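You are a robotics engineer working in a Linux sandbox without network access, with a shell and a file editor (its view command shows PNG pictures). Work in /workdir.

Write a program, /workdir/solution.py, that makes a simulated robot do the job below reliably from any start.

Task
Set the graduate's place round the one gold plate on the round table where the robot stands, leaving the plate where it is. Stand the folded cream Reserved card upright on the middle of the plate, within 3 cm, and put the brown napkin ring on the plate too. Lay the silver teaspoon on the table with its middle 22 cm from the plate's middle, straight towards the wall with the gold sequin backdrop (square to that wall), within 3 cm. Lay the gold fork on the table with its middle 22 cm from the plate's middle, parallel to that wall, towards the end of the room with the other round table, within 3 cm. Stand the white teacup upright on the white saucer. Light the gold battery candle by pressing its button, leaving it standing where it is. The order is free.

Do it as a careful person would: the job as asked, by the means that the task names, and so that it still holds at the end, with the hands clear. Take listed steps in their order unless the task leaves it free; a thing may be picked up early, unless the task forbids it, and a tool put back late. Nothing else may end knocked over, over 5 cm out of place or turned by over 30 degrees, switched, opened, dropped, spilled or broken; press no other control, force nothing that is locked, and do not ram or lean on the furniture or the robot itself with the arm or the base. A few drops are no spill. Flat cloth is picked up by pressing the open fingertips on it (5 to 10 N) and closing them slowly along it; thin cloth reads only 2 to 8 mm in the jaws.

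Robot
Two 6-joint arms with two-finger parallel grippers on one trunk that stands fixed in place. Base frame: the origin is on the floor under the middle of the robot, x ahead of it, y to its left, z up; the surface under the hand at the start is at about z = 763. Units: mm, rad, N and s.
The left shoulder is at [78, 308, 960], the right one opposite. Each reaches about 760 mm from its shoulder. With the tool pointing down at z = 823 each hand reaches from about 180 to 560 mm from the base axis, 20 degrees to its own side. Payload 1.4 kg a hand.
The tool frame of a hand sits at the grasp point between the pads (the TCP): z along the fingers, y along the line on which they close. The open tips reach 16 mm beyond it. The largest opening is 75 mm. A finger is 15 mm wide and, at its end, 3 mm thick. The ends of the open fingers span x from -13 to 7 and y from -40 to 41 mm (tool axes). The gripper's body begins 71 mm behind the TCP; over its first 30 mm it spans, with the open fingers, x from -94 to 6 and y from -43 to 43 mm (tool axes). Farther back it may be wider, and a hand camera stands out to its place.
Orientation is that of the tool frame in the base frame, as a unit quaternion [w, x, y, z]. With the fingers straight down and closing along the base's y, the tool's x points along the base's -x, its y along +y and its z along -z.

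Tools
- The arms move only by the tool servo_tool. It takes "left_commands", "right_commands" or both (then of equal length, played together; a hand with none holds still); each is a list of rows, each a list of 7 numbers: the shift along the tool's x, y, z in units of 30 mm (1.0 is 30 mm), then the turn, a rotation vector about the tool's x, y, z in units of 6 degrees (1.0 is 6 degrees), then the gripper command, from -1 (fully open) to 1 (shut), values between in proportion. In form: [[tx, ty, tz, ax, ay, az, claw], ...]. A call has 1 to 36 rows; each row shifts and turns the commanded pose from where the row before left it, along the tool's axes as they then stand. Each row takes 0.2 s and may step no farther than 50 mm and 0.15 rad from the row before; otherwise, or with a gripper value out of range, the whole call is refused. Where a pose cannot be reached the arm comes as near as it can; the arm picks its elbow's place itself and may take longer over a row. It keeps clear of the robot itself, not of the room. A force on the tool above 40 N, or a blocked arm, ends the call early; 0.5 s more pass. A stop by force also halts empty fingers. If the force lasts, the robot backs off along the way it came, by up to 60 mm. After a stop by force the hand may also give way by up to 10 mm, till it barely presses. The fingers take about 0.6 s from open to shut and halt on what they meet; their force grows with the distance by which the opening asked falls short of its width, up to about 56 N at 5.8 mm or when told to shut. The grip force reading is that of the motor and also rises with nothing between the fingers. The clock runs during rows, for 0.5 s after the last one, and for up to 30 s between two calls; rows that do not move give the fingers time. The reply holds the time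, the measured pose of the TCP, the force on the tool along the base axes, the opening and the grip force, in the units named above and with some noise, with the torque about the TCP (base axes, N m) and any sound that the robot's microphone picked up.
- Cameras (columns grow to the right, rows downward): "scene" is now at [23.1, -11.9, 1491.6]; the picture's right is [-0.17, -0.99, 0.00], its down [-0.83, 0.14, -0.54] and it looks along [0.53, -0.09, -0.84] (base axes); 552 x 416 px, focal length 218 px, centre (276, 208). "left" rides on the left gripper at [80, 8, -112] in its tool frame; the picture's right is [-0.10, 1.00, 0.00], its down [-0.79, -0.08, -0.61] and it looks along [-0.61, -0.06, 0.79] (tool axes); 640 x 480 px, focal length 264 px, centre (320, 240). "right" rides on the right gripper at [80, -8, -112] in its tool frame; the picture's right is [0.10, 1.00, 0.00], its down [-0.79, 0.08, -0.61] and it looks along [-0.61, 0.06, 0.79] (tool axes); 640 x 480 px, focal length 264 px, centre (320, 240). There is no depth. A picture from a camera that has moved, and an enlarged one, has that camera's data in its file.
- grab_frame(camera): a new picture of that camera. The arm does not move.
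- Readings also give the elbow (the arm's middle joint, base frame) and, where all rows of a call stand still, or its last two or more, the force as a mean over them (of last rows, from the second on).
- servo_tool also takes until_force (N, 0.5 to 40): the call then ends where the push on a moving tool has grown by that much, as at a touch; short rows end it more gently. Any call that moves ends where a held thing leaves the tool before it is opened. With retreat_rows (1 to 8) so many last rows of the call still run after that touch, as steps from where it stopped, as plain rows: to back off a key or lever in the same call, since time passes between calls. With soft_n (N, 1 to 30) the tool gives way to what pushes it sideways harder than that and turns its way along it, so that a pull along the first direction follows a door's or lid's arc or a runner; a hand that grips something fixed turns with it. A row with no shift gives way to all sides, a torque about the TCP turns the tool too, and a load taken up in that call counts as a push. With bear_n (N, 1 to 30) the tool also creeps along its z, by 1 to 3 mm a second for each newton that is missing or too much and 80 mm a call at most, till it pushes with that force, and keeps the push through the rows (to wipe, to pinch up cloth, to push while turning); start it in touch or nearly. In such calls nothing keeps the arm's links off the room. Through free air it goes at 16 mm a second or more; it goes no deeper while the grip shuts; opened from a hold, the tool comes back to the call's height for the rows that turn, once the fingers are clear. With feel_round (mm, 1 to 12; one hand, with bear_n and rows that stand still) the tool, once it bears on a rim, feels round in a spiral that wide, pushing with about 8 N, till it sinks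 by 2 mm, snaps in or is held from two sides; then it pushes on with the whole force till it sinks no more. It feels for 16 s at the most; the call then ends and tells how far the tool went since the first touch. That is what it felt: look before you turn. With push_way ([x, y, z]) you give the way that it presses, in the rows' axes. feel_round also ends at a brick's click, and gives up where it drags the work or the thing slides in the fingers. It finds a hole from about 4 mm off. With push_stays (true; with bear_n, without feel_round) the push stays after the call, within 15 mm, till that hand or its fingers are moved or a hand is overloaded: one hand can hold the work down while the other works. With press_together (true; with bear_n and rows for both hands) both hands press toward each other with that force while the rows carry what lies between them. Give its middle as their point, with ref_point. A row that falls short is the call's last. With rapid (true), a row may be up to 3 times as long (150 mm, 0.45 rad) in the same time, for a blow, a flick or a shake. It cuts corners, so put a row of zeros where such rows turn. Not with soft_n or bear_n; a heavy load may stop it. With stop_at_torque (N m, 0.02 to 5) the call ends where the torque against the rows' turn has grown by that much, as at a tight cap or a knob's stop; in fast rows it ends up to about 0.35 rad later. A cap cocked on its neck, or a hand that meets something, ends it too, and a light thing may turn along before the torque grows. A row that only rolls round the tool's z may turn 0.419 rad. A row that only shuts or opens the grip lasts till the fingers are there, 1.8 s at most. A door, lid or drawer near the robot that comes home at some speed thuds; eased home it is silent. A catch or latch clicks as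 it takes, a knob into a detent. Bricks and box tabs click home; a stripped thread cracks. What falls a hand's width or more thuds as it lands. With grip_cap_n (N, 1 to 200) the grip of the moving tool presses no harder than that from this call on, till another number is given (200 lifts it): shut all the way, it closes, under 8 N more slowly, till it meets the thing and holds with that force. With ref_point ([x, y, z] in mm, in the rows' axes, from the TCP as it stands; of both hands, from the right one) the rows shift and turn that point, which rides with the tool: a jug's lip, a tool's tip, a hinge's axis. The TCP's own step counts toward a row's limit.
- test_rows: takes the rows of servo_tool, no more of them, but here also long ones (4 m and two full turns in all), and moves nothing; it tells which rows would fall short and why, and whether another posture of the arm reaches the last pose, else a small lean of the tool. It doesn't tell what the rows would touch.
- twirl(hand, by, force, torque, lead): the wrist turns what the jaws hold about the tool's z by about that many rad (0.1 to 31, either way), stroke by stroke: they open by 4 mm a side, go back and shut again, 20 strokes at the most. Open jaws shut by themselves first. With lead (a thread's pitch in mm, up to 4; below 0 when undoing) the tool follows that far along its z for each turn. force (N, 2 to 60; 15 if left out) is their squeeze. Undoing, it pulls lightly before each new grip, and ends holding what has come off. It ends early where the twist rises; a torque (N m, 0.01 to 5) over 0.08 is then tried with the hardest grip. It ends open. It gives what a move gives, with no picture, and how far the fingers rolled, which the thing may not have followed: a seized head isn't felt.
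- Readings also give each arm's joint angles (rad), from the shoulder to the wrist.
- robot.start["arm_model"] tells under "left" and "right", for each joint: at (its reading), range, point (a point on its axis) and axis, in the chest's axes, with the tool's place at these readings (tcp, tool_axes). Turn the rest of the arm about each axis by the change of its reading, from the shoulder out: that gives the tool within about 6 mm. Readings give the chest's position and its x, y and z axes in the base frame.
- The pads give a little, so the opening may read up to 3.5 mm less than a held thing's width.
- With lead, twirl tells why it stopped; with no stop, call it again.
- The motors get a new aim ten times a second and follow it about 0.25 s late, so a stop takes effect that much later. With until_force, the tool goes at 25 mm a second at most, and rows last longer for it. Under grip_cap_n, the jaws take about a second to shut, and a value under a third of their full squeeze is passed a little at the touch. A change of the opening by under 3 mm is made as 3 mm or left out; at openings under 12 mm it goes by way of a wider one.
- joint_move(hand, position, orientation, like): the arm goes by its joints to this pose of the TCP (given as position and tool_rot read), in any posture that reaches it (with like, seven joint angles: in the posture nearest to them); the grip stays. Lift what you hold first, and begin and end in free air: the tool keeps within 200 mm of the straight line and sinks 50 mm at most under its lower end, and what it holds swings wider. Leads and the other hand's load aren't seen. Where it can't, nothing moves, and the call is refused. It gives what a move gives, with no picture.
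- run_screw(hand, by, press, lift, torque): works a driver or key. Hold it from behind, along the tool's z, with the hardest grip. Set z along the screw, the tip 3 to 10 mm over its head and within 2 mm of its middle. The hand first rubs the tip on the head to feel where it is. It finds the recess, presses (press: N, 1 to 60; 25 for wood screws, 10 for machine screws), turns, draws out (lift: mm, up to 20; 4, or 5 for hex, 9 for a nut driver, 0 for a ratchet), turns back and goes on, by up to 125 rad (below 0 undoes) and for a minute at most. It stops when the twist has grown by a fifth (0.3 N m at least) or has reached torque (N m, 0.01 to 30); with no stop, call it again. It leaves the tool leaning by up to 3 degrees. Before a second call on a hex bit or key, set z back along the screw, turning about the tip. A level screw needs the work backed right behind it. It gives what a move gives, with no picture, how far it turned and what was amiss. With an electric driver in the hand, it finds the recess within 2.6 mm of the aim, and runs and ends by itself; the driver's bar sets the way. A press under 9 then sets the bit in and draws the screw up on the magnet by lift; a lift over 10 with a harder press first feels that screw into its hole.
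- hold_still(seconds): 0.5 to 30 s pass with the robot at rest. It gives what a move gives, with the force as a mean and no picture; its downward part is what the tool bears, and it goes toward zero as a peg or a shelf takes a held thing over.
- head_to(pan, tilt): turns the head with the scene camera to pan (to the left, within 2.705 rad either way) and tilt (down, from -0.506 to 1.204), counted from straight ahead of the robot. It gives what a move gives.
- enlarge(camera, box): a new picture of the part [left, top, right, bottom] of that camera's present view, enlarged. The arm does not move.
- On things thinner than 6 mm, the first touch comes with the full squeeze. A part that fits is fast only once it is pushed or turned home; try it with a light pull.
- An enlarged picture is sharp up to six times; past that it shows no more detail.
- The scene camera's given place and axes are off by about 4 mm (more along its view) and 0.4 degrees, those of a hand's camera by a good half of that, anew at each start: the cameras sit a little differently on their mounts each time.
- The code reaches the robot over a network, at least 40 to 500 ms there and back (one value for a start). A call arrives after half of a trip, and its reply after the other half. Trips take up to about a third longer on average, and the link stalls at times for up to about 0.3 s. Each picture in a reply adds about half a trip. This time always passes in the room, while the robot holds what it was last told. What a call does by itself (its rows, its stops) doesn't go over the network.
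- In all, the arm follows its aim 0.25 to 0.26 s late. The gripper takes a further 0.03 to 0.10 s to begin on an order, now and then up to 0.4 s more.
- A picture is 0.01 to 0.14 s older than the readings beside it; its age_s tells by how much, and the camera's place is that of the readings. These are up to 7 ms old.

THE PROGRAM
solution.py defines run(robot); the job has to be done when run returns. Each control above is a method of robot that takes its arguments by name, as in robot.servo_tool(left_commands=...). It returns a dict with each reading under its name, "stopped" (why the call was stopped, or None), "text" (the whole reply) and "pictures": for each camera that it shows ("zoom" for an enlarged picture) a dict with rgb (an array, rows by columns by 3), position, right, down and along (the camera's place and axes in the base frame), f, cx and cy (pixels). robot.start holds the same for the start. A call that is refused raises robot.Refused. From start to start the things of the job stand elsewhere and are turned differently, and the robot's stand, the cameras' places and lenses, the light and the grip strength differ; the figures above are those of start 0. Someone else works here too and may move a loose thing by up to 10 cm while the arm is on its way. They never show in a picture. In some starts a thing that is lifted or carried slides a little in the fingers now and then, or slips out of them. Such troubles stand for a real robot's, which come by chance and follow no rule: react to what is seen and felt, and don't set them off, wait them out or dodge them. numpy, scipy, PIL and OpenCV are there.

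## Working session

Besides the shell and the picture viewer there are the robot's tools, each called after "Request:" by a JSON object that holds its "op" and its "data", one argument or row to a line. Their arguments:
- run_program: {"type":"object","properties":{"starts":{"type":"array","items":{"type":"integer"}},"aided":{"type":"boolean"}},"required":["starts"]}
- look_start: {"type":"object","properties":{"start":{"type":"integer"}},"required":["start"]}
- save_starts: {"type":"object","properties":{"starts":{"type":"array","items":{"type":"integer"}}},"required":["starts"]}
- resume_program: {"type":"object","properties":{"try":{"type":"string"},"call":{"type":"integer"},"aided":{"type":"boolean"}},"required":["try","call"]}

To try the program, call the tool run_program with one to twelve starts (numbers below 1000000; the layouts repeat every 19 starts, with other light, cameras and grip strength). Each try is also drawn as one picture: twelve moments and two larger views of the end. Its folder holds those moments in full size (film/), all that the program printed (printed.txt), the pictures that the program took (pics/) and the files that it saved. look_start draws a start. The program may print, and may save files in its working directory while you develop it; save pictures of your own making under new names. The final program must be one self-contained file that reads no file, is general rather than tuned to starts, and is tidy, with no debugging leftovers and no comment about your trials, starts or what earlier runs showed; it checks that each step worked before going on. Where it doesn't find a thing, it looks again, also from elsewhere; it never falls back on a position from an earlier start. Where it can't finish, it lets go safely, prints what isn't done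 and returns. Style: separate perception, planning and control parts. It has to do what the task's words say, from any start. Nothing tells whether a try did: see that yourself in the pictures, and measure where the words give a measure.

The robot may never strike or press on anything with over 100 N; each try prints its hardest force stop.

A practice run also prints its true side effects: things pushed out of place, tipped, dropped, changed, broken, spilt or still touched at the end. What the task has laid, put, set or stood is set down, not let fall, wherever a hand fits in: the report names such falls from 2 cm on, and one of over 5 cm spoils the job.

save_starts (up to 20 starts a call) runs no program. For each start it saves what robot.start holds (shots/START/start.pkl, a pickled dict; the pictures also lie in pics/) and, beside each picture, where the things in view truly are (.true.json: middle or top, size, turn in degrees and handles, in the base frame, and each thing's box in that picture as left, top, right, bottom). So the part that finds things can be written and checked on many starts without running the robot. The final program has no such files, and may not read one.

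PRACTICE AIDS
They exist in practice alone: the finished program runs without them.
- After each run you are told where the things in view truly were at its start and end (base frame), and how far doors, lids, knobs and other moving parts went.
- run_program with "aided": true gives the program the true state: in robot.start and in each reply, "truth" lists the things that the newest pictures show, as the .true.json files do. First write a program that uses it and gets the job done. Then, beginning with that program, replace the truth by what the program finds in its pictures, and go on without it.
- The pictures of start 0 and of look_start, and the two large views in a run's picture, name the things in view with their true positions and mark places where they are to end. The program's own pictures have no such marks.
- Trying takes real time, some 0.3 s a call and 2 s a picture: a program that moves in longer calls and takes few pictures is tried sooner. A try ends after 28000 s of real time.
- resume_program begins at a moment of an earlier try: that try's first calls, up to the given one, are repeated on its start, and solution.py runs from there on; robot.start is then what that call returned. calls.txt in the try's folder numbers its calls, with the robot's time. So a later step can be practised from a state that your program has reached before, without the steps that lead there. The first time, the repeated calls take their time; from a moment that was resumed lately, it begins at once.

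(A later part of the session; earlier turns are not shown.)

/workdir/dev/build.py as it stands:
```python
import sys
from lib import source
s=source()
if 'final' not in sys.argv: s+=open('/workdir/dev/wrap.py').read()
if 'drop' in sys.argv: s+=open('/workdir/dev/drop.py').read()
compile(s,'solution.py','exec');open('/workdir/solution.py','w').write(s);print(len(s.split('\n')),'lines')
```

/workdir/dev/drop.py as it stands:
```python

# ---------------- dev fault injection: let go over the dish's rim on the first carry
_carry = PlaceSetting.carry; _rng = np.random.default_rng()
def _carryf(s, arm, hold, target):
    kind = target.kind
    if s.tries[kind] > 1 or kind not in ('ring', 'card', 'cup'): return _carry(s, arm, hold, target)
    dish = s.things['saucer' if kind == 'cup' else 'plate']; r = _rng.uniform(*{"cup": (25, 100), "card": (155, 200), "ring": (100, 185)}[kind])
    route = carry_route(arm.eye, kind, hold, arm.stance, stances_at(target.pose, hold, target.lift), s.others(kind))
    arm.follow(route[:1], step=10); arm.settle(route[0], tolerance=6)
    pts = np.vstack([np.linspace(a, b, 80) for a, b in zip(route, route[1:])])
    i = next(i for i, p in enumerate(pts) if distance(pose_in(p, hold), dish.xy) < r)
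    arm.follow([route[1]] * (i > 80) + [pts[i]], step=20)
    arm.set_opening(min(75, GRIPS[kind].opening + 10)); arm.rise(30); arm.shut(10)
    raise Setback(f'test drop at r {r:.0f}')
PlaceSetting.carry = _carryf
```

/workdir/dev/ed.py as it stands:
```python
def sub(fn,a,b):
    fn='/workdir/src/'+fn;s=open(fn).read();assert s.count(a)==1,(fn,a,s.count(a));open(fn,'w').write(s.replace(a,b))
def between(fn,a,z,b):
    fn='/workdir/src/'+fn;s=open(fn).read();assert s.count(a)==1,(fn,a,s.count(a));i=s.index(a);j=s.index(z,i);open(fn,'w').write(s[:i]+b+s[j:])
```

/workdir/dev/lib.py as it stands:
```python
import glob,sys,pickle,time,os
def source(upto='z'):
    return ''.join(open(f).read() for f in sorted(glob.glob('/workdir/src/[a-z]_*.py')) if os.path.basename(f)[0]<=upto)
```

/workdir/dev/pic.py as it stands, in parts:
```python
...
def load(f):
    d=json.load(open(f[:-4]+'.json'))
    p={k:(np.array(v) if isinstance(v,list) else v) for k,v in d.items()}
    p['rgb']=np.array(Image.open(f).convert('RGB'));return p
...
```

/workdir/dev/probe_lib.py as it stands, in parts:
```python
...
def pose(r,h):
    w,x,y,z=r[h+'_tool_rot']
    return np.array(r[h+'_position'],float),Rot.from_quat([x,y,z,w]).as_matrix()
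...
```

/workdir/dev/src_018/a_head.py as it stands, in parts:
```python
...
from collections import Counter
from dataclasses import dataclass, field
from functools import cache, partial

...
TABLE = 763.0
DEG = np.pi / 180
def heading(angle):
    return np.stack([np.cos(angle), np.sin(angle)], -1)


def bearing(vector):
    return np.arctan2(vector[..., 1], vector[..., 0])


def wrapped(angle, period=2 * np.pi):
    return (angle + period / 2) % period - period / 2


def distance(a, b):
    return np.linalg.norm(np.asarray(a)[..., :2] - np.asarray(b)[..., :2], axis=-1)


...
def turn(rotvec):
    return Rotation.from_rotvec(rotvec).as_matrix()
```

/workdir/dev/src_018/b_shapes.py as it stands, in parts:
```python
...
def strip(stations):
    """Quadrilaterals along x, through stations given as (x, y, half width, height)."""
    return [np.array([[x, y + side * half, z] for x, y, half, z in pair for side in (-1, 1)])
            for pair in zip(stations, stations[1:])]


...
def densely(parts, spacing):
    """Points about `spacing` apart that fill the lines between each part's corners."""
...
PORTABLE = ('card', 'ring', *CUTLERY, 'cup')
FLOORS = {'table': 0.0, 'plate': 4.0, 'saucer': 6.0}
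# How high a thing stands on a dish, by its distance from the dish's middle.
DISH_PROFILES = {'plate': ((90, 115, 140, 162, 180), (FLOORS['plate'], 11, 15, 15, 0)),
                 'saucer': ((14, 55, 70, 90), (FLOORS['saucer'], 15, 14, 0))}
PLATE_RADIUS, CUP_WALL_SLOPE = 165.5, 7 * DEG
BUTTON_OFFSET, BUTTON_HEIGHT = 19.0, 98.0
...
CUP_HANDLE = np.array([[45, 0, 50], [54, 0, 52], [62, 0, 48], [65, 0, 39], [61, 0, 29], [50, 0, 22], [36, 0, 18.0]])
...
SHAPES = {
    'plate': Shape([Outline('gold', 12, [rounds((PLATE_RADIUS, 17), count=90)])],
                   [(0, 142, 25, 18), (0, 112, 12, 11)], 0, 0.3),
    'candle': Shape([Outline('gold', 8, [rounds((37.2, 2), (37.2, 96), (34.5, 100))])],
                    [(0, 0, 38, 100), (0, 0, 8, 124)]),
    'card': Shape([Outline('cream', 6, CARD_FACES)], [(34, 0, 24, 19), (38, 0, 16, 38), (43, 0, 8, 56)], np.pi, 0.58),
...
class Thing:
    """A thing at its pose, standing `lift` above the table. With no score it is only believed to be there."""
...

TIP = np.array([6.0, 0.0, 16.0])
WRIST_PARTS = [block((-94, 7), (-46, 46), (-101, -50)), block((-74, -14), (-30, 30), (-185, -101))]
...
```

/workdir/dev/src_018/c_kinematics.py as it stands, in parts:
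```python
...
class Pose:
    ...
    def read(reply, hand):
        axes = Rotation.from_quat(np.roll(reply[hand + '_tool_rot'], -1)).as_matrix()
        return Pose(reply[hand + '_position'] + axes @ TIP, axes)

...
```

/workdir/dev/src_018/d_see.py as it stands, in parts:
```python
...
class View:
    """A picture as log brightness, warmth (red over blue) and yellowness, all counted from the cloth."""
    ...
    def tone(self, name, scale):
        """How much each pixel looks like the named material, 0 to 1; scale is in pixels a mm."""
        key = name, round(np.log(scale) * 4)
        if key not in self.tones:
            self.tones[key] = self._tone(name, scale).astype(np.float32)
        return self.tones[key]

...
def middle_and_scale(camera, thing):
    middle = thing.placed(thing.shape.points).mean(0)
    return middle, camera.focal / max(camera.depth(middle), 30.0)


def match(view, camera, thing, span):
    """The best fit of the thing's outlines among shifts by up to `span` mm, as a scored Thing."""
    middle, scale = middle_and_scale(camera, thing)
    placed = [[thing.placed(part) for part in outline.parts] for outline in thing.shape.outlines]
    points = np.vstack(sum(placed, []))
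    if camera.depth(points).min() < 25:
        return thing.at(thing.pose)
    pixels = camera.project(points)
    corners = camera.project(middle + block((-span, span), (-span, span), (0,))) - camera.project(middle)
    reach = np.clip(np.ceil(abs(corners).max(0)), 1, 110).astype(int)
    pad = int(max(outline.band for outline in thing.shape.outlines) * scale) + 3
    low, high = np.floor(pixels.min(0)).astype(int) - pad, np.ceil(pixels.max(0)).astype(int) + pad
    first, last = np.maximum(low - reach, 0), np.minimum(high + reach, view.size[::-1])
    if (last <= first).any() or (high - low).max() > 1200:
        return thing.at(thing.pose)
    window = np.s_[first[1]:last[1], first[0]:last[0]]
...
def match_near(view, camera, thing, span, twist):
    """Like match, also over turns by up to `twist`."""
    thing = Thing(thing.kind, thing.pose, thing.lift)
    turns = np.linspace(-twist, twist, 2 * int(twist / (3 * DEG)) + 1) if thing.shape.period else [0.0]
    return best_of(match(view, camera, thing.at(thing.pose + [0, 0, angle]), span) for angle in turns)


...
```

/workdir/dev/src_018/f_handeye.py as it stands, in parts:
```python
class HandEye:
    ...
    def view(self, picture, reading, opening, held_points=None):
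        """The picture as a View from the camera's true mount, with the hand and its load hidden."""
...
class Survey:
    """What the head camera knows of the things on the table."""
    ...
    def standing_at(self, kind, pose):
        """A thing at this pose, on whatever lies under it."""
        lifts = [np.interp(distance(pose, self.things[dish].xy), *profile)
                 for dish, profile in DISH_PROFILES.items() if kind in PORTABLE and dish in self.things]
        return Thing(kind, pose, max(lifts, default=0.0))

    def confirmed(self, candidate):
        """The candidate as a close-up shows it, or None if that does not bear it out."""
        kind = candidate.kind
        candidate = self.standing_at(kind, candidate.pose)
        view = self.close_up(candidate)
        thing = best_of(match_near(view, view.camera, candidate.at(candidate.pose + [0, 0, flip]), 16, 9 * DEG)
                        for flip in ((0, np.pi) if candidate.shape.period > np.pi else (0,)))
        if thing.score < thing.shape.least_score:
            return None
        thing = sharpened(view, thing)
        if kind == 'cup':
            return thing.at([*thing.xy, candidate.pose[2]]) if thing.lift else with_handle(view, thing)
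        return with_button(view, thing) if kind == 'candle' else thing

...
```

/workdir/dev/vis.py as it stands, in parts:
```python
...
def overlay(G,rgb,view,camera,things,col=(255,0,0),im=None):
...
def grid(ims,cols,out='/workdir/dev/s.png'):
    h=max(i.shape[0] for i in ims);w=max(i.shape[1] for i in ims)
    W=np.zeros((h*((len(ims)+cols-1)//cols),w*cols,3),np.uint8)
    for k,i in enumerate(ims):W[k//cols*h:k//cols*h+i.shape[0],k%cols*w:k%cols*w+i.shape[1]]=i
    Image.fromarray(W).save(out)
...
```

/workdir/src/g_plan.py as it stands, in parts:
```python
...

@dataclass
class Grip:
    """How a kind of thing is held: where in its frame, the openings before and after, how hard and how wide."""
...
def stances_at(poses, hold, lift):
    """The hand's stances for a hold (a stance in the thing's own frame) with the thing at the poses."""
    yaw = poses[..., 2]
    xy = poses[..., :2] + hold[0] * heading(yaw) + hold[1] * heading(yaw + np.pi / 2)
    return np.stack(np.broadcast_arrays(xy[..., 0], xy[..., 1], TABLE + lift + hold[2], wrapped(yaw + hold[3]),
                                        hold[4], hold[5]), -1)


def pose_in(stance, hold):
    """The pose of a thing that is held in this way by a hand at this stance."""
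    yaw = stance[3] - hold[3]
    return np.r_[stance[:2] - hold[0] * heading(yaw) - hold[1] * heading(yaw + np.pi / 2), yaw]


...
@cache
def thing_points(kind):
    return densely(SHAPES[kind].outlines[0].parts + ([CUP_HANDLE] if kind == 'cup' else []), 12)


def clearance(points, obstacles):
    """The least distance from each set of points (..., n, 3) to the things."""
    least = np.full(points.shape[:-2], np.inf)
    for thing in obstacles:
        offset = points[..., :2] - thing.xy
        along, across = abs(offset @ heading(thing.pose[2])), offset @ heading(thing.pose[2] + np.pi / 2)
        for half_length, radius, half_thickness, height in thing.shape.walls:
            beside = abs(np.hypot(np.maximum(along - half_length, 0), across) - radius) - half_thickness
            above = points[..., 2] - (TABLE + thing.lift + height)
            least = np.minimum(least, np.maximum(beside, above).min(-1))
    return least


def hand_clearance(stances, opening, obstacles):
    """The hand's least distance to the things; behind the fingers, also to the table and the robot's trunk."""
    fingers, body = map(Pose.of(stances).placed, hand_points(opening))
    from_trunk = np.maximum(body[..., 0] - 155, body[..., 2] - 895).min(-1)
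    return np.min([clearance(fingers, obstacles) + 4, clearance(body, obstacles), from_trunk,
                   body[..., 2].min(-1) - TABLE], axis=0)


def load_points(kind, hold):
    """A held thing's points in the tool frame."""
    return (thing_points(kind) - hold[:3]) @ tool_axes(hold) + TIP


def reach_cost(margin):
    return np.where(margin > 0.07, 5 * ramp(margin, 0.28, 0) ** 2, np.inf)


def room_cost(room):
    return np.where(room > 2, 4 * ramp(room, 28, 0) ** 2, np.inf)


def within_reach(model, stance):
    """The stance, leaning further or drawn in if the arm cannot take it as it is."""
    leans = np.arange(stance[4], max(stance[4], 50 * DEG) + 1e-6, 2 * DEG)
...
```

```bash
cd /workdir/dev; cat showconf.py; grep -h -E "SETBACK|MOVE" ../runs/018_start{52,29,53,55,57,58,54}/log.txt | grep -i -E "drop|cup" | cut -c1-100; for s in 29 52 53 54 55 57 58 37; do echo == $s; grep -i -E "cup|ring" ../runs/018_start$s/*.txt 2>/dev/null | grep -v log.txt | cut -c1-260 | head -4; done; ls ../runs/018_start52
```

```text
# showconf.py run:n:kind ... : survey close-ups with the fitted outline and tone
from lib import *
exec(source('h'))
import vis,re
ims=[]
for a in sys.argv[1:]:
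    run,n,kind=a.split(':');n=int(n)
    recs,pics=pickle.load(open(f'/workdir/runs/{run}/looks.pkl','rb'))
    l=[l for l in open(f'/workdir/runs/{run}/log.txt') if l.startswith(f'   confirm {n} ')][0]
    pose=np.array(re.findall(r'array\(\[([^\]]*)\]',l)[0].split(','),float)*[1,1,DEG]
    p=dict(pics[n]);p['rgb']=cv2.imdecode(p['png'],1);v=View(p)
    t=Thing(kind.rstrip('+'),pose,{'ring+':4.0,'card+':4.0,'cup+':6.0}.get(kind,0))
    ims.append(vis.overlay(globals(),p['rgb'],v,v.camera,[t],(0,255,0)))
vis.grid(ims,min(3,len(ims)))
SETBACK test drop at r 160
SETBACK test drop at r 162
MOVE right cup cost 0.4 [-39.4  -6.9  41.  100.   35.   -7. ] [ 669.4 -449.7  270. ]
SETBACK test drop at r 39
SETBACK test drop at r 189
SETBACK test drop at r 173
MOVE right cup cost 0.4 [ -6.9 -39.4  41.  170.   35.   -7. ] [ 670.1 -445.4  210. ]
SETBACK test drop at r 36
MOVE right cup cost 0.4 [ -6.9 -39.4  41.  170.   35.   -7. ] [ 670.1 -445.4  210. ]
SETBACK test drop at r 172
SETBACK test drop at r 102
MOVE right cup cost 0.0 [ 17.6 -36.2  41.  200.   15.   -7. ] [ 617.9 -424.3  220. ]
SETBACK the cup is not where it was
MOVE right cup cost 0.3 [-24.9 -31.3  41.  140.   30.   -7. ] [ 617.9 -424.3  230. ]
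SETBACK test drop at r 176
SETBACK test drop at r 137
MOVE right cup cost 0.0 [ 17.6 -36.2  41.  200.   15.   -7. ] [ 588.8 -397.2  190. ]
SETBACK test drop at r 95
SETBACK test drop at r 168
SETBACK test drop at r 157
MOVE right cup cost 0.2 [ 15.7  36.9  41.  160.   25.    7. ] [ 643.1 -380.7  140. ]
SETBACK test drop at r 43
SETBACK test drop at r 176
SETBACK test drop at r 124
MOVE right cup cost 0.0 [-11.1 -38.7  41.  350.   15.    7. ] [ 586.3 -477.9  280. ]
SETBACK test drop at r 62
SETBACK test drop at r 176
SETBACK test drop at r 109
MOVE right cup cost 0.0 [-39.    9.8  41.   70.   15.   -7. ] [ 554.2 -422.4    0. ]
SETBACK test drop at r 28
MOVE right cup cost 0.0 [-38.7  11.1  41.  260.   15.    7. ] [ 554.2 -422.4    0. ]
== 29
== 52
../runs/018_start52/printed.txt:Not done: cup.
== 53
../runs/018_start53/printed.txt:Setback: the cup is not where it was.
== 54
== 55
../runs/018_start55/printed.txt:Not done: card, fork, cup.
== 57
../runs/018_start57/printed.txt:Not done: card, fork, cup.
== 58
../runs/018_start58/printed.txt:Not done: cup.
== 37
../runs/018_start37/printed.txt:Setback: the cup is not where it was.
../runs/018_start37/printed.txt:Setback: the cup is not in the grip.
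../runs/018_start37/printed.txt:Setback: the cup is not in the grip.
../runs/018_start37/printed.txt:Setback: the cup is not in the grip.
calls.txt
film
film.png
log.txt
looks.pkl
pics
printed.txt
solution.py
```

```bash
cd /workdir/dev; for s in 29 52 55 58; do awk '/MOVE right cup/{f=1} f&&/confirm.* cup/{print FILENAME, $0; c++; if(c>=1)exit}' ../runs/018_start$s/log.txt; grep SURVEY ../runs/018_start$s/log.txt | tail -1; done; python3 - <<'E'
from lib import *
exec(source('h'))
import vis,re
ims=[]
for s in (29,52,55,58):
    run=f'018_start{s}';recs,pics=pickle.load(open(f'/workdir/runs/{run}/looks.pkl','rb'))
    L=open(f'/workdir/runs/{run}/log.txt').read();L=L[L.index('MOVE right cup'):]
    n=int(re.search(r'confirm (\d+) cup',L).group(1))
    p=dict(pics[n]);p['rgb']=cv2.imdecode(p['png'],1);v=View(p);sc=middle_and_scale(v.camera,Thing('cup',np.array([650,-450,0.])))[1]
    t=lambda k:np.dstack([(v.tone(k,sc)*255).astype(np.uint8)]*3)
    ims.append(np.hstack([p['rgb'],t('china'),t('shade')]))
cv2.imwrite('s.png',cv2.resize(np.vstack(ims)[...,::-1],None,fx=.8,fy=.8))
E
```

```text
../runs/018_start29/log.txt    confirm 354 cup 0.27 [ 654.2 -452.3] -> (0.33, array([ 650.8, -457.6, -150.5]))
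SURVEY 560 plate[ 435 -107  -13]0.77 candle[655 -99 181]0.54 saucer[ 671 -445   -5]0.30 card[500  69  -2]0.00 ring[491 -66  71]0.54 fork[593  46 -71]0.61 cup[ 666 -445 -150]0.53 spoon[ 591 -260   19]0.60
../runs/018_start52/log.txt    confirm 395 cup 0.23 [ 668.5 -469. ] -> None
SURVEY 529 plate[ 429 -204    0]0.82 candle[ 659 -174 -181]0.50 saucer[ 669 -450    0]0.78 card[ 439 -199  -13]0.93 ring[ 416 -276   17]0.75 fork[588 -49 -31]0.58 cup[ 646 -474  -90]0.00 spoon[ 591 -359   29]0.53
../runs/018_start55/log.txt    confirm 358 cup 0.25 [ 483.2 -486.2] -> None
SURVEY 553 plate[ 395 -142    6]0.73 candle[ 614 -136 -178]0.45 saucer[ 589 -397    3]0.78 card[508   3  -6]0.00 ring[ 407 -214   -4]0.71 fork[430 230   0]0.73 cup[ 527 -464 -171]0.00 spoon[ 552 -295   20]0.58
../runs/018_start58/log.txt    confirm 342 cup 0.21 [ 547.2 -474.5] -> None
SURVEY 473 plate[ 355 -185    0]0.78 candle[ 574 -176  176]0.53 saucer[ 586 -478    0]0.83 card[ 358 -184    0]0.89 ring[ 373 -254  -24]0.70 fork[513 -34 -31]0.67 cup[ 564 -532 -440]0.00 spoon[ 508 -342   21]0.51
```

View /workdir/dev/s.png

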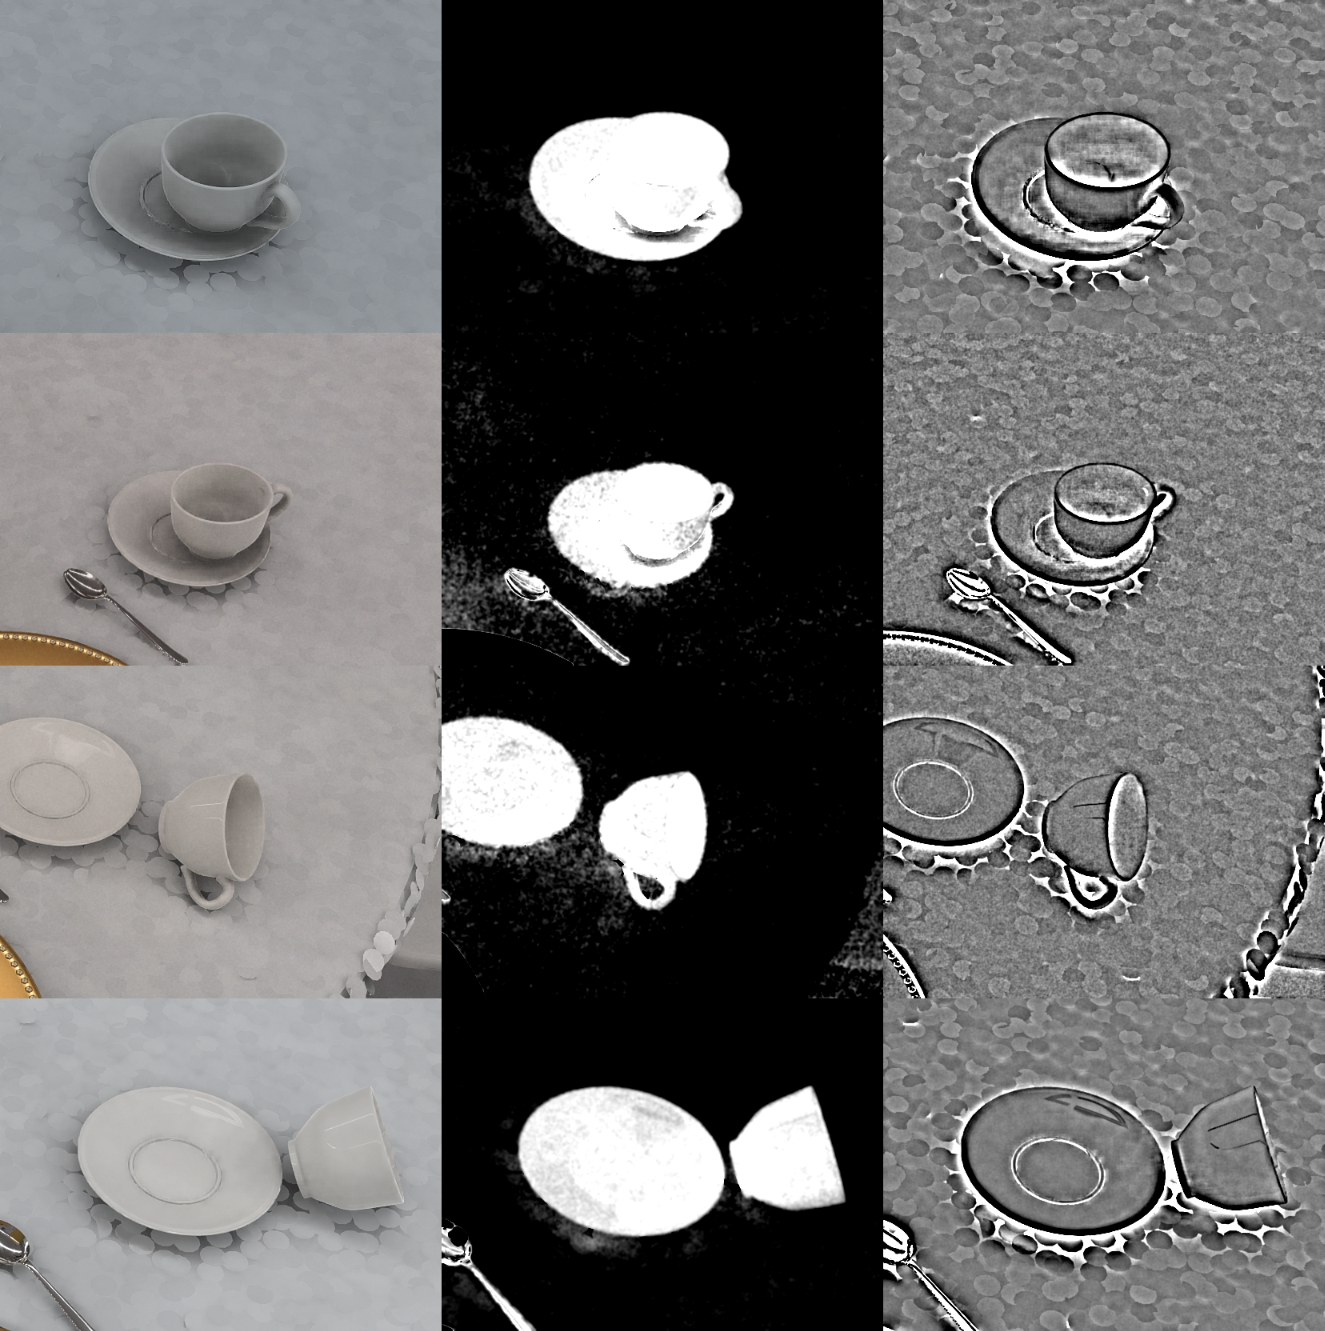

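```bash
cd /workdir/dev; grep -n "Thing(" ../src/*.py | cut -c1-170; grep -n "stances_at\|standing_at" ../src/*.py | cut -c1-170; cat vis.py
```

```text
../src/b_shapes.py:108:        return Thing(self.kind, np.array(pose, float), self.lift, self.score)
../src/d_see.py:156:    return Thing(thing.kind, np.r_[xy, thing.pose[2]], thing.lift, score)
../src/d_see.py:165:    thing = Thing(thing.kind, thing.pose, thing.lift)
../src/d_see.py:174:    found = [Thing(kind, np.zeros(3))]
../src/d_see.py:176:        middle, _ = middle_and_scale(camera, Thing(kind, np.r_[place, 0]))
../src/d_see.py:179:            fits = (match(view, camera, Thing(kind, np.r_[place, yaw]), span) for yaw in yaws)
../src/d_see.py:320:    button = best_of(match(view, view.camera, Thing('button', np.r_[candle.xy + BUTTON_OFFSET * heading(yaw), 0]), 2.5)
../src/f_handeye.py:104:                found.append(Thing(thing.kind, thing.pose))
../src/f_handeye.py:166:        return Thing(kind, pose, max(lifts, default=0.0))
../src/g_plan.py:216:    pose_costs = room_cost(clearance(np.array([Thing(kind, pose, goal.lift).placed(thing_points(kind))
../src/g_plan.py:242:    from_flame = clearance(Pose.of(options).placed(hand_points(0)[0]), [Thing('flame', candle.pose)])
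../src/i_job.py:155:        target = Thing(kind, plan.pose, self.goal(kind).lift)
../src/f_handeye.py:162:    def standing_at(self, kind, pose):
../src/f_handeye.py:171:        candidate = self.standing_at(kind, candidate.pose)
../src/g_plan.py:50:def stances_at(poses, hold, lift):
../src/g_plan.py:208:    picks = np.array([stances_at(thing.pose, hold, thing.lift) for hold in holds])
../src/g_plan.py:225:        places = stances_at(poses, holds[index], goal.lift)
../src/g_plan.py:231:        ends = stances_at(thing.pose, plan.hold, thing.lift), stances_at(plan.pose, plan.hold, goal.lift)
../src/i_job.py:106:        stance = self.home_in(arm, kind, lambda thing: stances_at(thing.pose, hold, thing.lift))
../src/i_job.py:117:        stance = stances_at(target.pose, hold, target.lift)
../src/i_job.py:128:        stance = stances_at(target.pose, hold, target.lift)
../src/i_job.py:150:            origin = self.survey.standing_at(origin.kind, pose_in(arm.stance, hold))
../src/i_job.py:165:                self.things[kind] = self.survey.standing_at(kind, pose_in(arm.stance, plan.hold))
import numpy as np,cv2
from PIL import Image
def overlay(G,rgb,view,camera,things,col=(255,0,0),im=None):
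    if im is None:
        im=rgb.copy();im[view.hidden]=im[view.hidden]//2+np.array([0,0,60],np.uint8)
    for t in things:
        for o in t.shape.outlines:
            p,_=G['contour'](camera,t,o)
            for u in camera.project(t.placed(p)):
                if 0<=u[0]<im.shape[1] and 0<=u[1]<im.shape[0]: im[int(u[1]),int(u[0])]=col
    return im
def grid(ims,cols,out='/workdir/dev/s.png'):
    h=max(i.shape[0] for i in ims);w=max(i.shape[1] for i in ims)
    W=np.zeros((h*((len(ims)+cols-1)//cols),w*cols,3),np.uint8)
    for k,i in enumerate(ims):W[k//cols*h:k//cols*h+i.shape[0],k%cols*w:k%cols*w+i.shape[1]]=i
    Image.fromarray(W).save(out)
def plots(panels,W=1900,H=170,out='/workdir/dev/s.png'):
    ims=[]
    for series,lim in panels:
        im=np.full((H,W,3),255,np.uint8);n=len(series[0])
        for v in np.linspace(-lim,lim,5):y=int(H/2-v/lim*(H/2-8));cv2.line(im,(0,y),(W,y),(200,200,200));cv2.putText(im,'%g'%v,(0,y+4),0,.35,(0,0,0))
        for s,c in zip(series,((0,0,255),(255,0,0),(0,160,0))):
            p=np.c_[30+np.arange(n)*(W-40)/n,H/2-np.clip(s,-lim,lim)/lim*(H/2-8)].astype(np.int32)
            if c[1]==0:cv2.polylines(im,[p],False,c,1,cv2.LINE_AA)
            for u in p:cv2.circle(im,tuple(u.tolist()),2,c,-1)
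        im[-1]=0;ims.append(im)
    Image.fromarray(np.vstack(ims)).save(out)
```

```bash
cd /workdir/dev; python3 - <<'E'
from ed import *
sub('a_head.py','from dataclasses import dataclass, field\n','from dataclasses import dataclass, field, replace\n')
between('b_shapes.py',"# How high a thing stands","PLATE_RADIUS","""# The height of a dish's surface by the distance from its middle.
DISH_PROFILES = {'plate': ((100, 115, 166), (FLOORS['plate'], 11, 17)), 'saucer': ((33, 75), (FLOORS['saucer'], 18))}
""")
between('b_shapes.py','@dataclass\nclass Thing:','TIP = np.array','''@cache
def thing_points(kind):
    return densely(SHAPES[kind].outlines[0].parts + ([CUP_HANDLE] if kind == 'cup' else []), 12)


@dataclass
class Thing:
    """A thing at its pose, standing `lift` above the table. With no score it is only believed to be there."""
    kind: str
    pose: np.ndarray
    lift: float = 0.0
    score: float = 0.0
    tilt: np.ndarray = field(default_factory=lambda: np.eye(3))

    @property
    def shape(self):
        return SHAPES[self.kind]

    @property
    def xy(self):
        return self.pose[:2]

    def at(self, pose, **changes):
        return replace(self, pose=np.array(pose, float), **changes)

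    def placed(self, points):
        """Points of the thing's own frame, in the base frame."""
        cos, sin = heading(self.pose[2])
        axes = self.tilt @ np.array([[cos, -sin, 0], [sin, cos, 0], [0, 0, 1]])
        return points @ axes.T + [*self.xy, TABLE + self.lift]

    def resting_on(self, dish):
        """The thing, lifted and tilted as far as the dish reaches under it."""
        points = self.placed(thing_points(self.kind))
        heights = np.interp(distance(points, dish.xy), *DISH_PROFILES[dish.kind], right=0)
        if not heights.any():
            return self
        outward = bearing(self.xy - dish.xy)
        slopes = np.linspace(-0.4, 0.4, 41)
        levers = (points[:, :2] - self.xy) @ heading(outward)
        lifts = (TABLE + heights - points[:, 2] - slopes[:, None] * levers).max(1)
        slope = slopes[lifts.argmin()]
        return replace(self, lift=max(lifts.min(), 0), tilt=turn(np.r_[slope * heading(outward - np.pi / 2), 0]))


''')
sub('g_plan.py','''@cache
def thing_points(kind):
    return densely(SHAPES[kind].outlines[0].parts + ([CUP_HANDLE] if kind == 'cup' else []), 12)


''','')
sub('d_see.py','return Thing(thing.kind, np.r_[xy, thing.pose[2]], thing.lift, score)','return thing.at([*xy, thing.pose[2]], score=score)')
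sub('d_see.py','    thing = Thing(thing.kind, thing.pose, thing.lift)\n','')
s=open('/workdir/src/d_see.py').read();s=s.replace("        return thing.at(thing.pose)\n","        return replace(thing, score=0.0)\n");open('/workdir/src/d_see.py','w').write(s)
between('f_handeye.py','        lifts = [np.interp(distance(pose','    def confirmed','''        thing = Thing(kind, pose)
        options = [thing.resting_on(self.things[dish]) for dish in DISH_PROFILES
                   if kind in PORTABLE and dish in self.things]
        return max(options, key=lambda option: option.lift, default=thing)

''')
sub('f_handeye.py','''                        for flip in ((0, np.pi) if candidate.shape.period > np.pi else (0,)))
''','''                        for flip in ((0, np.pi) if candidate.shape.period > np.pi else (0,)))
        for _ in range(2 if thing.lift else 0):
            thing = match_near(view, view.camera, self.standing_at(kind, thing.pose), 12, 3 * DEG)
''')
sub('g_plan.py','''def pose_in(stance, hold):''','''def stance_on(thing, hold):
    """The hand's stance for a hold on the thing as it stands."""
    return np.r_[thing.placed(hold[:3]), wrapped(thing.pose[2] + hold[3]), hold[4:]]


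def pose_in(stance, hold):''')
sub('g_plan.py','stances_at(thing.pose, hold, thing.lift) for hold','stance_on(thing, hold) for hold')
sub('g_plan.py','stances_at(thing.pose, plan.hold, thing.lift), stances','stance_on(thing, plan.hold), stances')
sub('i_job.py','lambda thing: stances_at(thing.pose, hold, thing.lift))','lambda thing: stance_on(thing, hold))')
s=open('/workdir/src/i_job.py').read();s=s.replace("stances_at(target.pose, hold, target.lift)","stance_on(target, hold)");open('/workdir/src/i_job.py','w').write(s)
E
cat > t_tilt.py <<'E'
from lib import *
exec(source('h'))
import vis,re
np.set_printoptions(precision=1,suppress=True,linewidth=220)
def surveys(run):
    out=[]
    for l in open(f'/workdir/runs/{run}/log.txt'):
        if l.startswith('SURVEY'): out.append((int(l.split()[1]),{k:Thing(k,np.array(v.split(),float)*[1,1,DEG],0,float(s)) for k,v,s in re.findall(r'(\w+)\[([^\]]*)\](\d\.\d\d)',l)}))
    return out
if __name__=='__main__':
  ims=[]
  for a in sys.argv[1:]:
    run,n,kind=a.split(':');n=int(n)
    recs,pics=pickle.load(open(f'/workdir/runs/{run}/looks.pkl','rb'))
    l=[l for l in open(f'/workdir/runs/{run}/log.txt') if l.startswith(f'   confirm {n} ')][0]
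    xy=np.array(re.search(r'\[([^\]]*)\]',l).group(1).split(),float)
    S=Survey(None);S.things=[t for m,t in surveys(run) if m>=n][0]
    p=dict(pics[n]);p['rgb']=cv2.imdecode(p['png'],1);v=View(p);S.close_up=lambda t:v
    old=SHAPES[kind].least_score;SHAPES[kind].least_score=0
    t=S.confirmed(Thing(kind,np.r_[xy,S.things[kind].pose[2]]));SHAPES[kind].least_score=old
    print(a,l.strip()[8:],'=>',round(t.score,2),t.xy,'lift %.1f tilt %.0f'%(t.lift,np.arccos(t.tilt[2,2])/DEG),'r %.0f'%distance(t.xy,S.things['saucer' if kind=='cup' else 'plate'].xy))
    ims.append(vis.overlay(globals(),p['rgb'],v,v.camera,[t],(0,255,0)))
  vis.grid(ims,min(3,len(ims)))
E
grep -h "confirm.* cup" ../runs/018_start5[47]/log.txt | head -8;grep -h "confirm.* cup" ../runs/018_start57/log.txt | head -3;  python3 t_tilt.py 018_start29:354:cup 018_start52:395:cup 018_start29:413:cup
```

```text
   confirm 29 cup 0.60 [ 409.6 -544.7] -> (0.71, array([ 409.5, -544.3,   -4. ]))
   confirm 348 cup 0.30 [ 540.5 -430.4] -> (0.32, array([ 540.1, -433.8,   -0.7]))
   confirm 403 cup 0.36 [ 553.4 -426.5] -> (0.47, array([ 553.5, -427. , -360. ]))
   confirm 29 cup 0.73 [ 498.8 -573.7] -> (0.72, array([ 498.8, -574. ,  144. ]))
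   confirm 346 cup 0.24 [ 630.4 -414.3] -> None
   confirm 347 cup 0.16 [ 609.3 -334.6] -> None
   confirm 348 cup 0.16 [ 603.8 -359.1] -> None
   confirm 349 cup 0.13 [ 579.5 -194.5] -> None
   confirm 29 cup 0.73 [ 498.8 -573.7] -> (0.72, array([ 498.8, -574. ,  144. ]))
   confirm 346 cup 0.24 [ 630.4 -414.3] -> None
   confirm 347 cup 0.16 [ 609.3 -334.6] -> None
018_start29:354:cup 354 cup 0.27 [ 654.2 -452.3] -> (0.33, array([ 650.8, -457.6, -150.5])) => 0.49 [ 648.7 -458. ] lift 7.6 tilt 5 r 25
018_start52:395:cup 395 cup 0.23 [ 668.5 -469. ] -> None => 0.3 [ 654.7 -468.2] lift 7.1 tilt 2 r 23
018_start29:413:cup 413 cup 0.48 [ 666.  -444.6] -> (0.53, array([ 665.5, -445.4, -150. ])) => 0.54 [ 665.5 -445.4] lift 6.0 tilt 0 r 6
```

```bash
cd /workdir/dev; python3 t_tilt.py 018_start29:354:cup 018_start52:395:cup 018_start54:348:cup 018_start57:346:cup 018_start54:403:cup 018_start29:413:cup
```

```text
018_start29:354:cup 354 cup 0.27 [ 654.2 -452.3] -> (0.33, array([ 650.8, -457.6, -150.5])) => 0.49 [ 648.7 -458. ] lift 7.6 tilt 5 r 25
018_start52:395:cup 395 cup 0.23 [ 668.5 -469. ] -> None => 0.3 [ 654.7 -468.2] lift 7.1 tilt 2 r 23
018_start54:348:cup 348 cup 0.30 [ 540.5 -430.4] -> (0.32, array([ 540.1, -433.8,   -0.7])) => 0.33 [ 533.7 -434.4] lift 7.0 tilt 2 r 24
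018_start57:346:cup 346 cup 0.24 [ 630.4 -414.3] -> None => 0.47 [ 621.  -413.1] lift 9.5 tilt 10 r 39
018_start54:403:cup 403 cup 0.36 [ 553.4 -426.5] -> (0.47, array([ 553.5, -427. , -360. ])) => 0.47 [ 553.5 -427. ] lift 6.0 tilt 0 r 7
018_start29:413:cup 413 cup 0.48 [ 666.  -444.6] -> (0.53, array([ 665.5, -445.4, -150. ])) => 0.54 [ 665.5 -445.4] lift 6.0 tilt 0 r 6
```

View /workdir/dev/s.png

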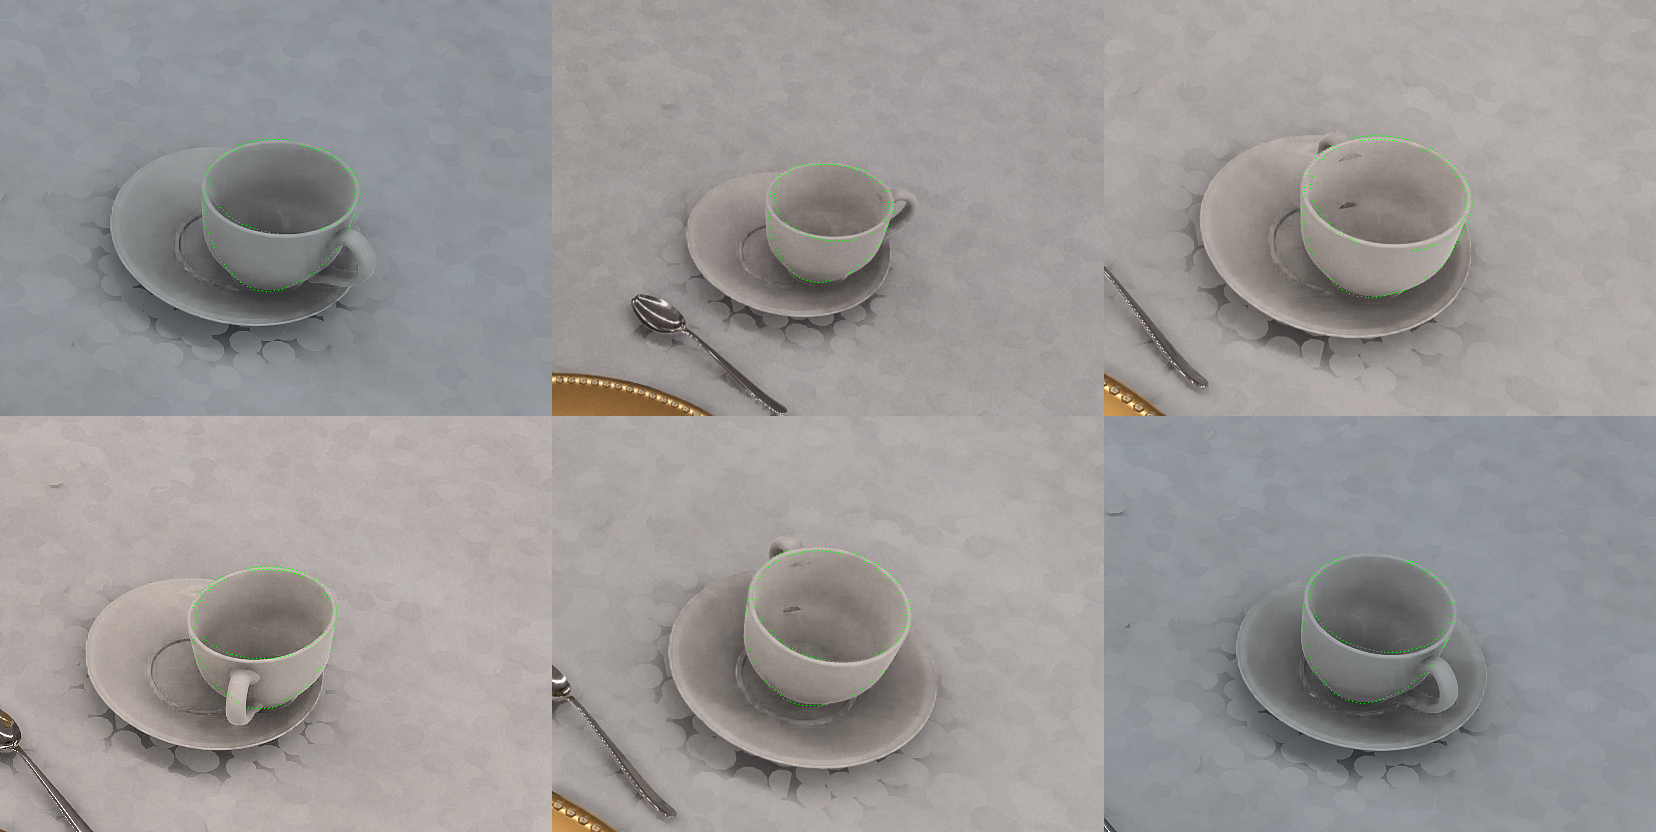

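```bash
cd /workdir/dev; cat > /tmp/t.py <<'E'
import sys;sys.path.insert(0,'/workdir/dev')
from t_tilt import *
cases=[]
for a in '018_start29:354:cup 018_start52:395:cup 018_start54:348:cup 018_start57:346:cup 018_start54:403:cup 018_start29:413:cup'.split():
    run,n,kind=a.split(':');n=int(n)
    recs,pics=pickle.load(open(f'/workdir/runs/{run}/looks.pkl','rb'))
    l=[l for l in open(f'/workdir/runs/{run}/log.txt') if l.startswith(f'   confirm {n} ')][0]
    xy=np.array(re.search(r'\[([^\]]*)\]',l).group(1).split(),float)
    S=Survey(None);S.things=[t for m,t in surveys(run) if m>=n][0]
    p=dict(pics[n]);p['rgb']=cv2.imdecode(p['png'],1);v=View(p);S.close_up=lambda t,v=v:v;cases.append((S,xy))
SHAPES['cup'].least_score=0
for prof in (((33,75),(6,18)),((30,33,75),(6,8.5,18)),((30,33,75),(6,10,19)),((28,31,75),(6,9,19)),((26,75),(6,20)),((28,33,55,75),(6,9,13,19))):
    DISH_PROFILES['saucer']=prof;o=''
    for S,xy in cases:
        t=S.confirmed(Thing('cup',np.r_[xy,S.things['cup'].pose[2]]));o+=f' | {t.score:.2f} t{np.arccos(t.tilt[2,2])/DEG:.0f} r{distance(t.xy,S.things["saucer"].xy):.0f}'
    print(prof,o)
E
python3 /tmp/t.py
```

```text
((33, 75), (6, 18))  | 0.49 t5 r25 | 0.30 t2 r23 | 0.33 t2 r24 | 0.47 t10 r39 | 0.47 t0 r7 | 0.54 t0 r6
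((30, 33, 75), (6, 8.5, 18))  | 0.49 t8 r28 | 0.33 t8 r28 | 0.41 t8 r28 | 0.51 t11 r40 | 0.47 t0 r7 | 0.54 t0 r6
((30, 33, 75), (6, 10, 19))  | 0.41 t10 r29 | 0.30 t13 r33 | 0.41 t10 r31 | 0.51 t11 r40 | 0.47 t0 r7 | 0.54 t0 r6
((28, 31, 75), (6, 9, 19))  | 0.36 t11 r29 | 0.33 t11 r32 | 0.41 t10 r30 | 0.51 t11 r40 | 0.47 t0 r7 | 0.54 t0 r6
((26, 75), (6, 20))  | 0.46 t9 r28 | 0.33 t8 r28 | 0.43 t9 r29 | 0.53 t15 r43 | 0.46 t0 r7 | 0.54 t0 r6
((28, 33, 55, 75), (6, 9, 13, 19))  | 0.50 t8 r28 | 0.33 t8 r28 | 0.41 t8 r28 | 0.44 t9 r38 | 0.47 t0 r7 | 0.54 t0 r6
```

```bash
cd /workdir/dev; python3 - <<'E'
from ed import *
sub('b_shapes.py',"'saucer': ((33, 75), (FLOORS['saucer'], 18))","'saucer': ((26, 75), (FLOORS['saucer'], 20))")
s=open('drop.py').read().replace('{"cup": (25, 100), "card": (155, 200), "ring": (100, 185)}','{"cup": (22, 58), "card": (125, 205), "ring": (150, 190)}');open('drop.py','w').write(s)
E
python3 build.py drop
```

```text
1606 lines
```

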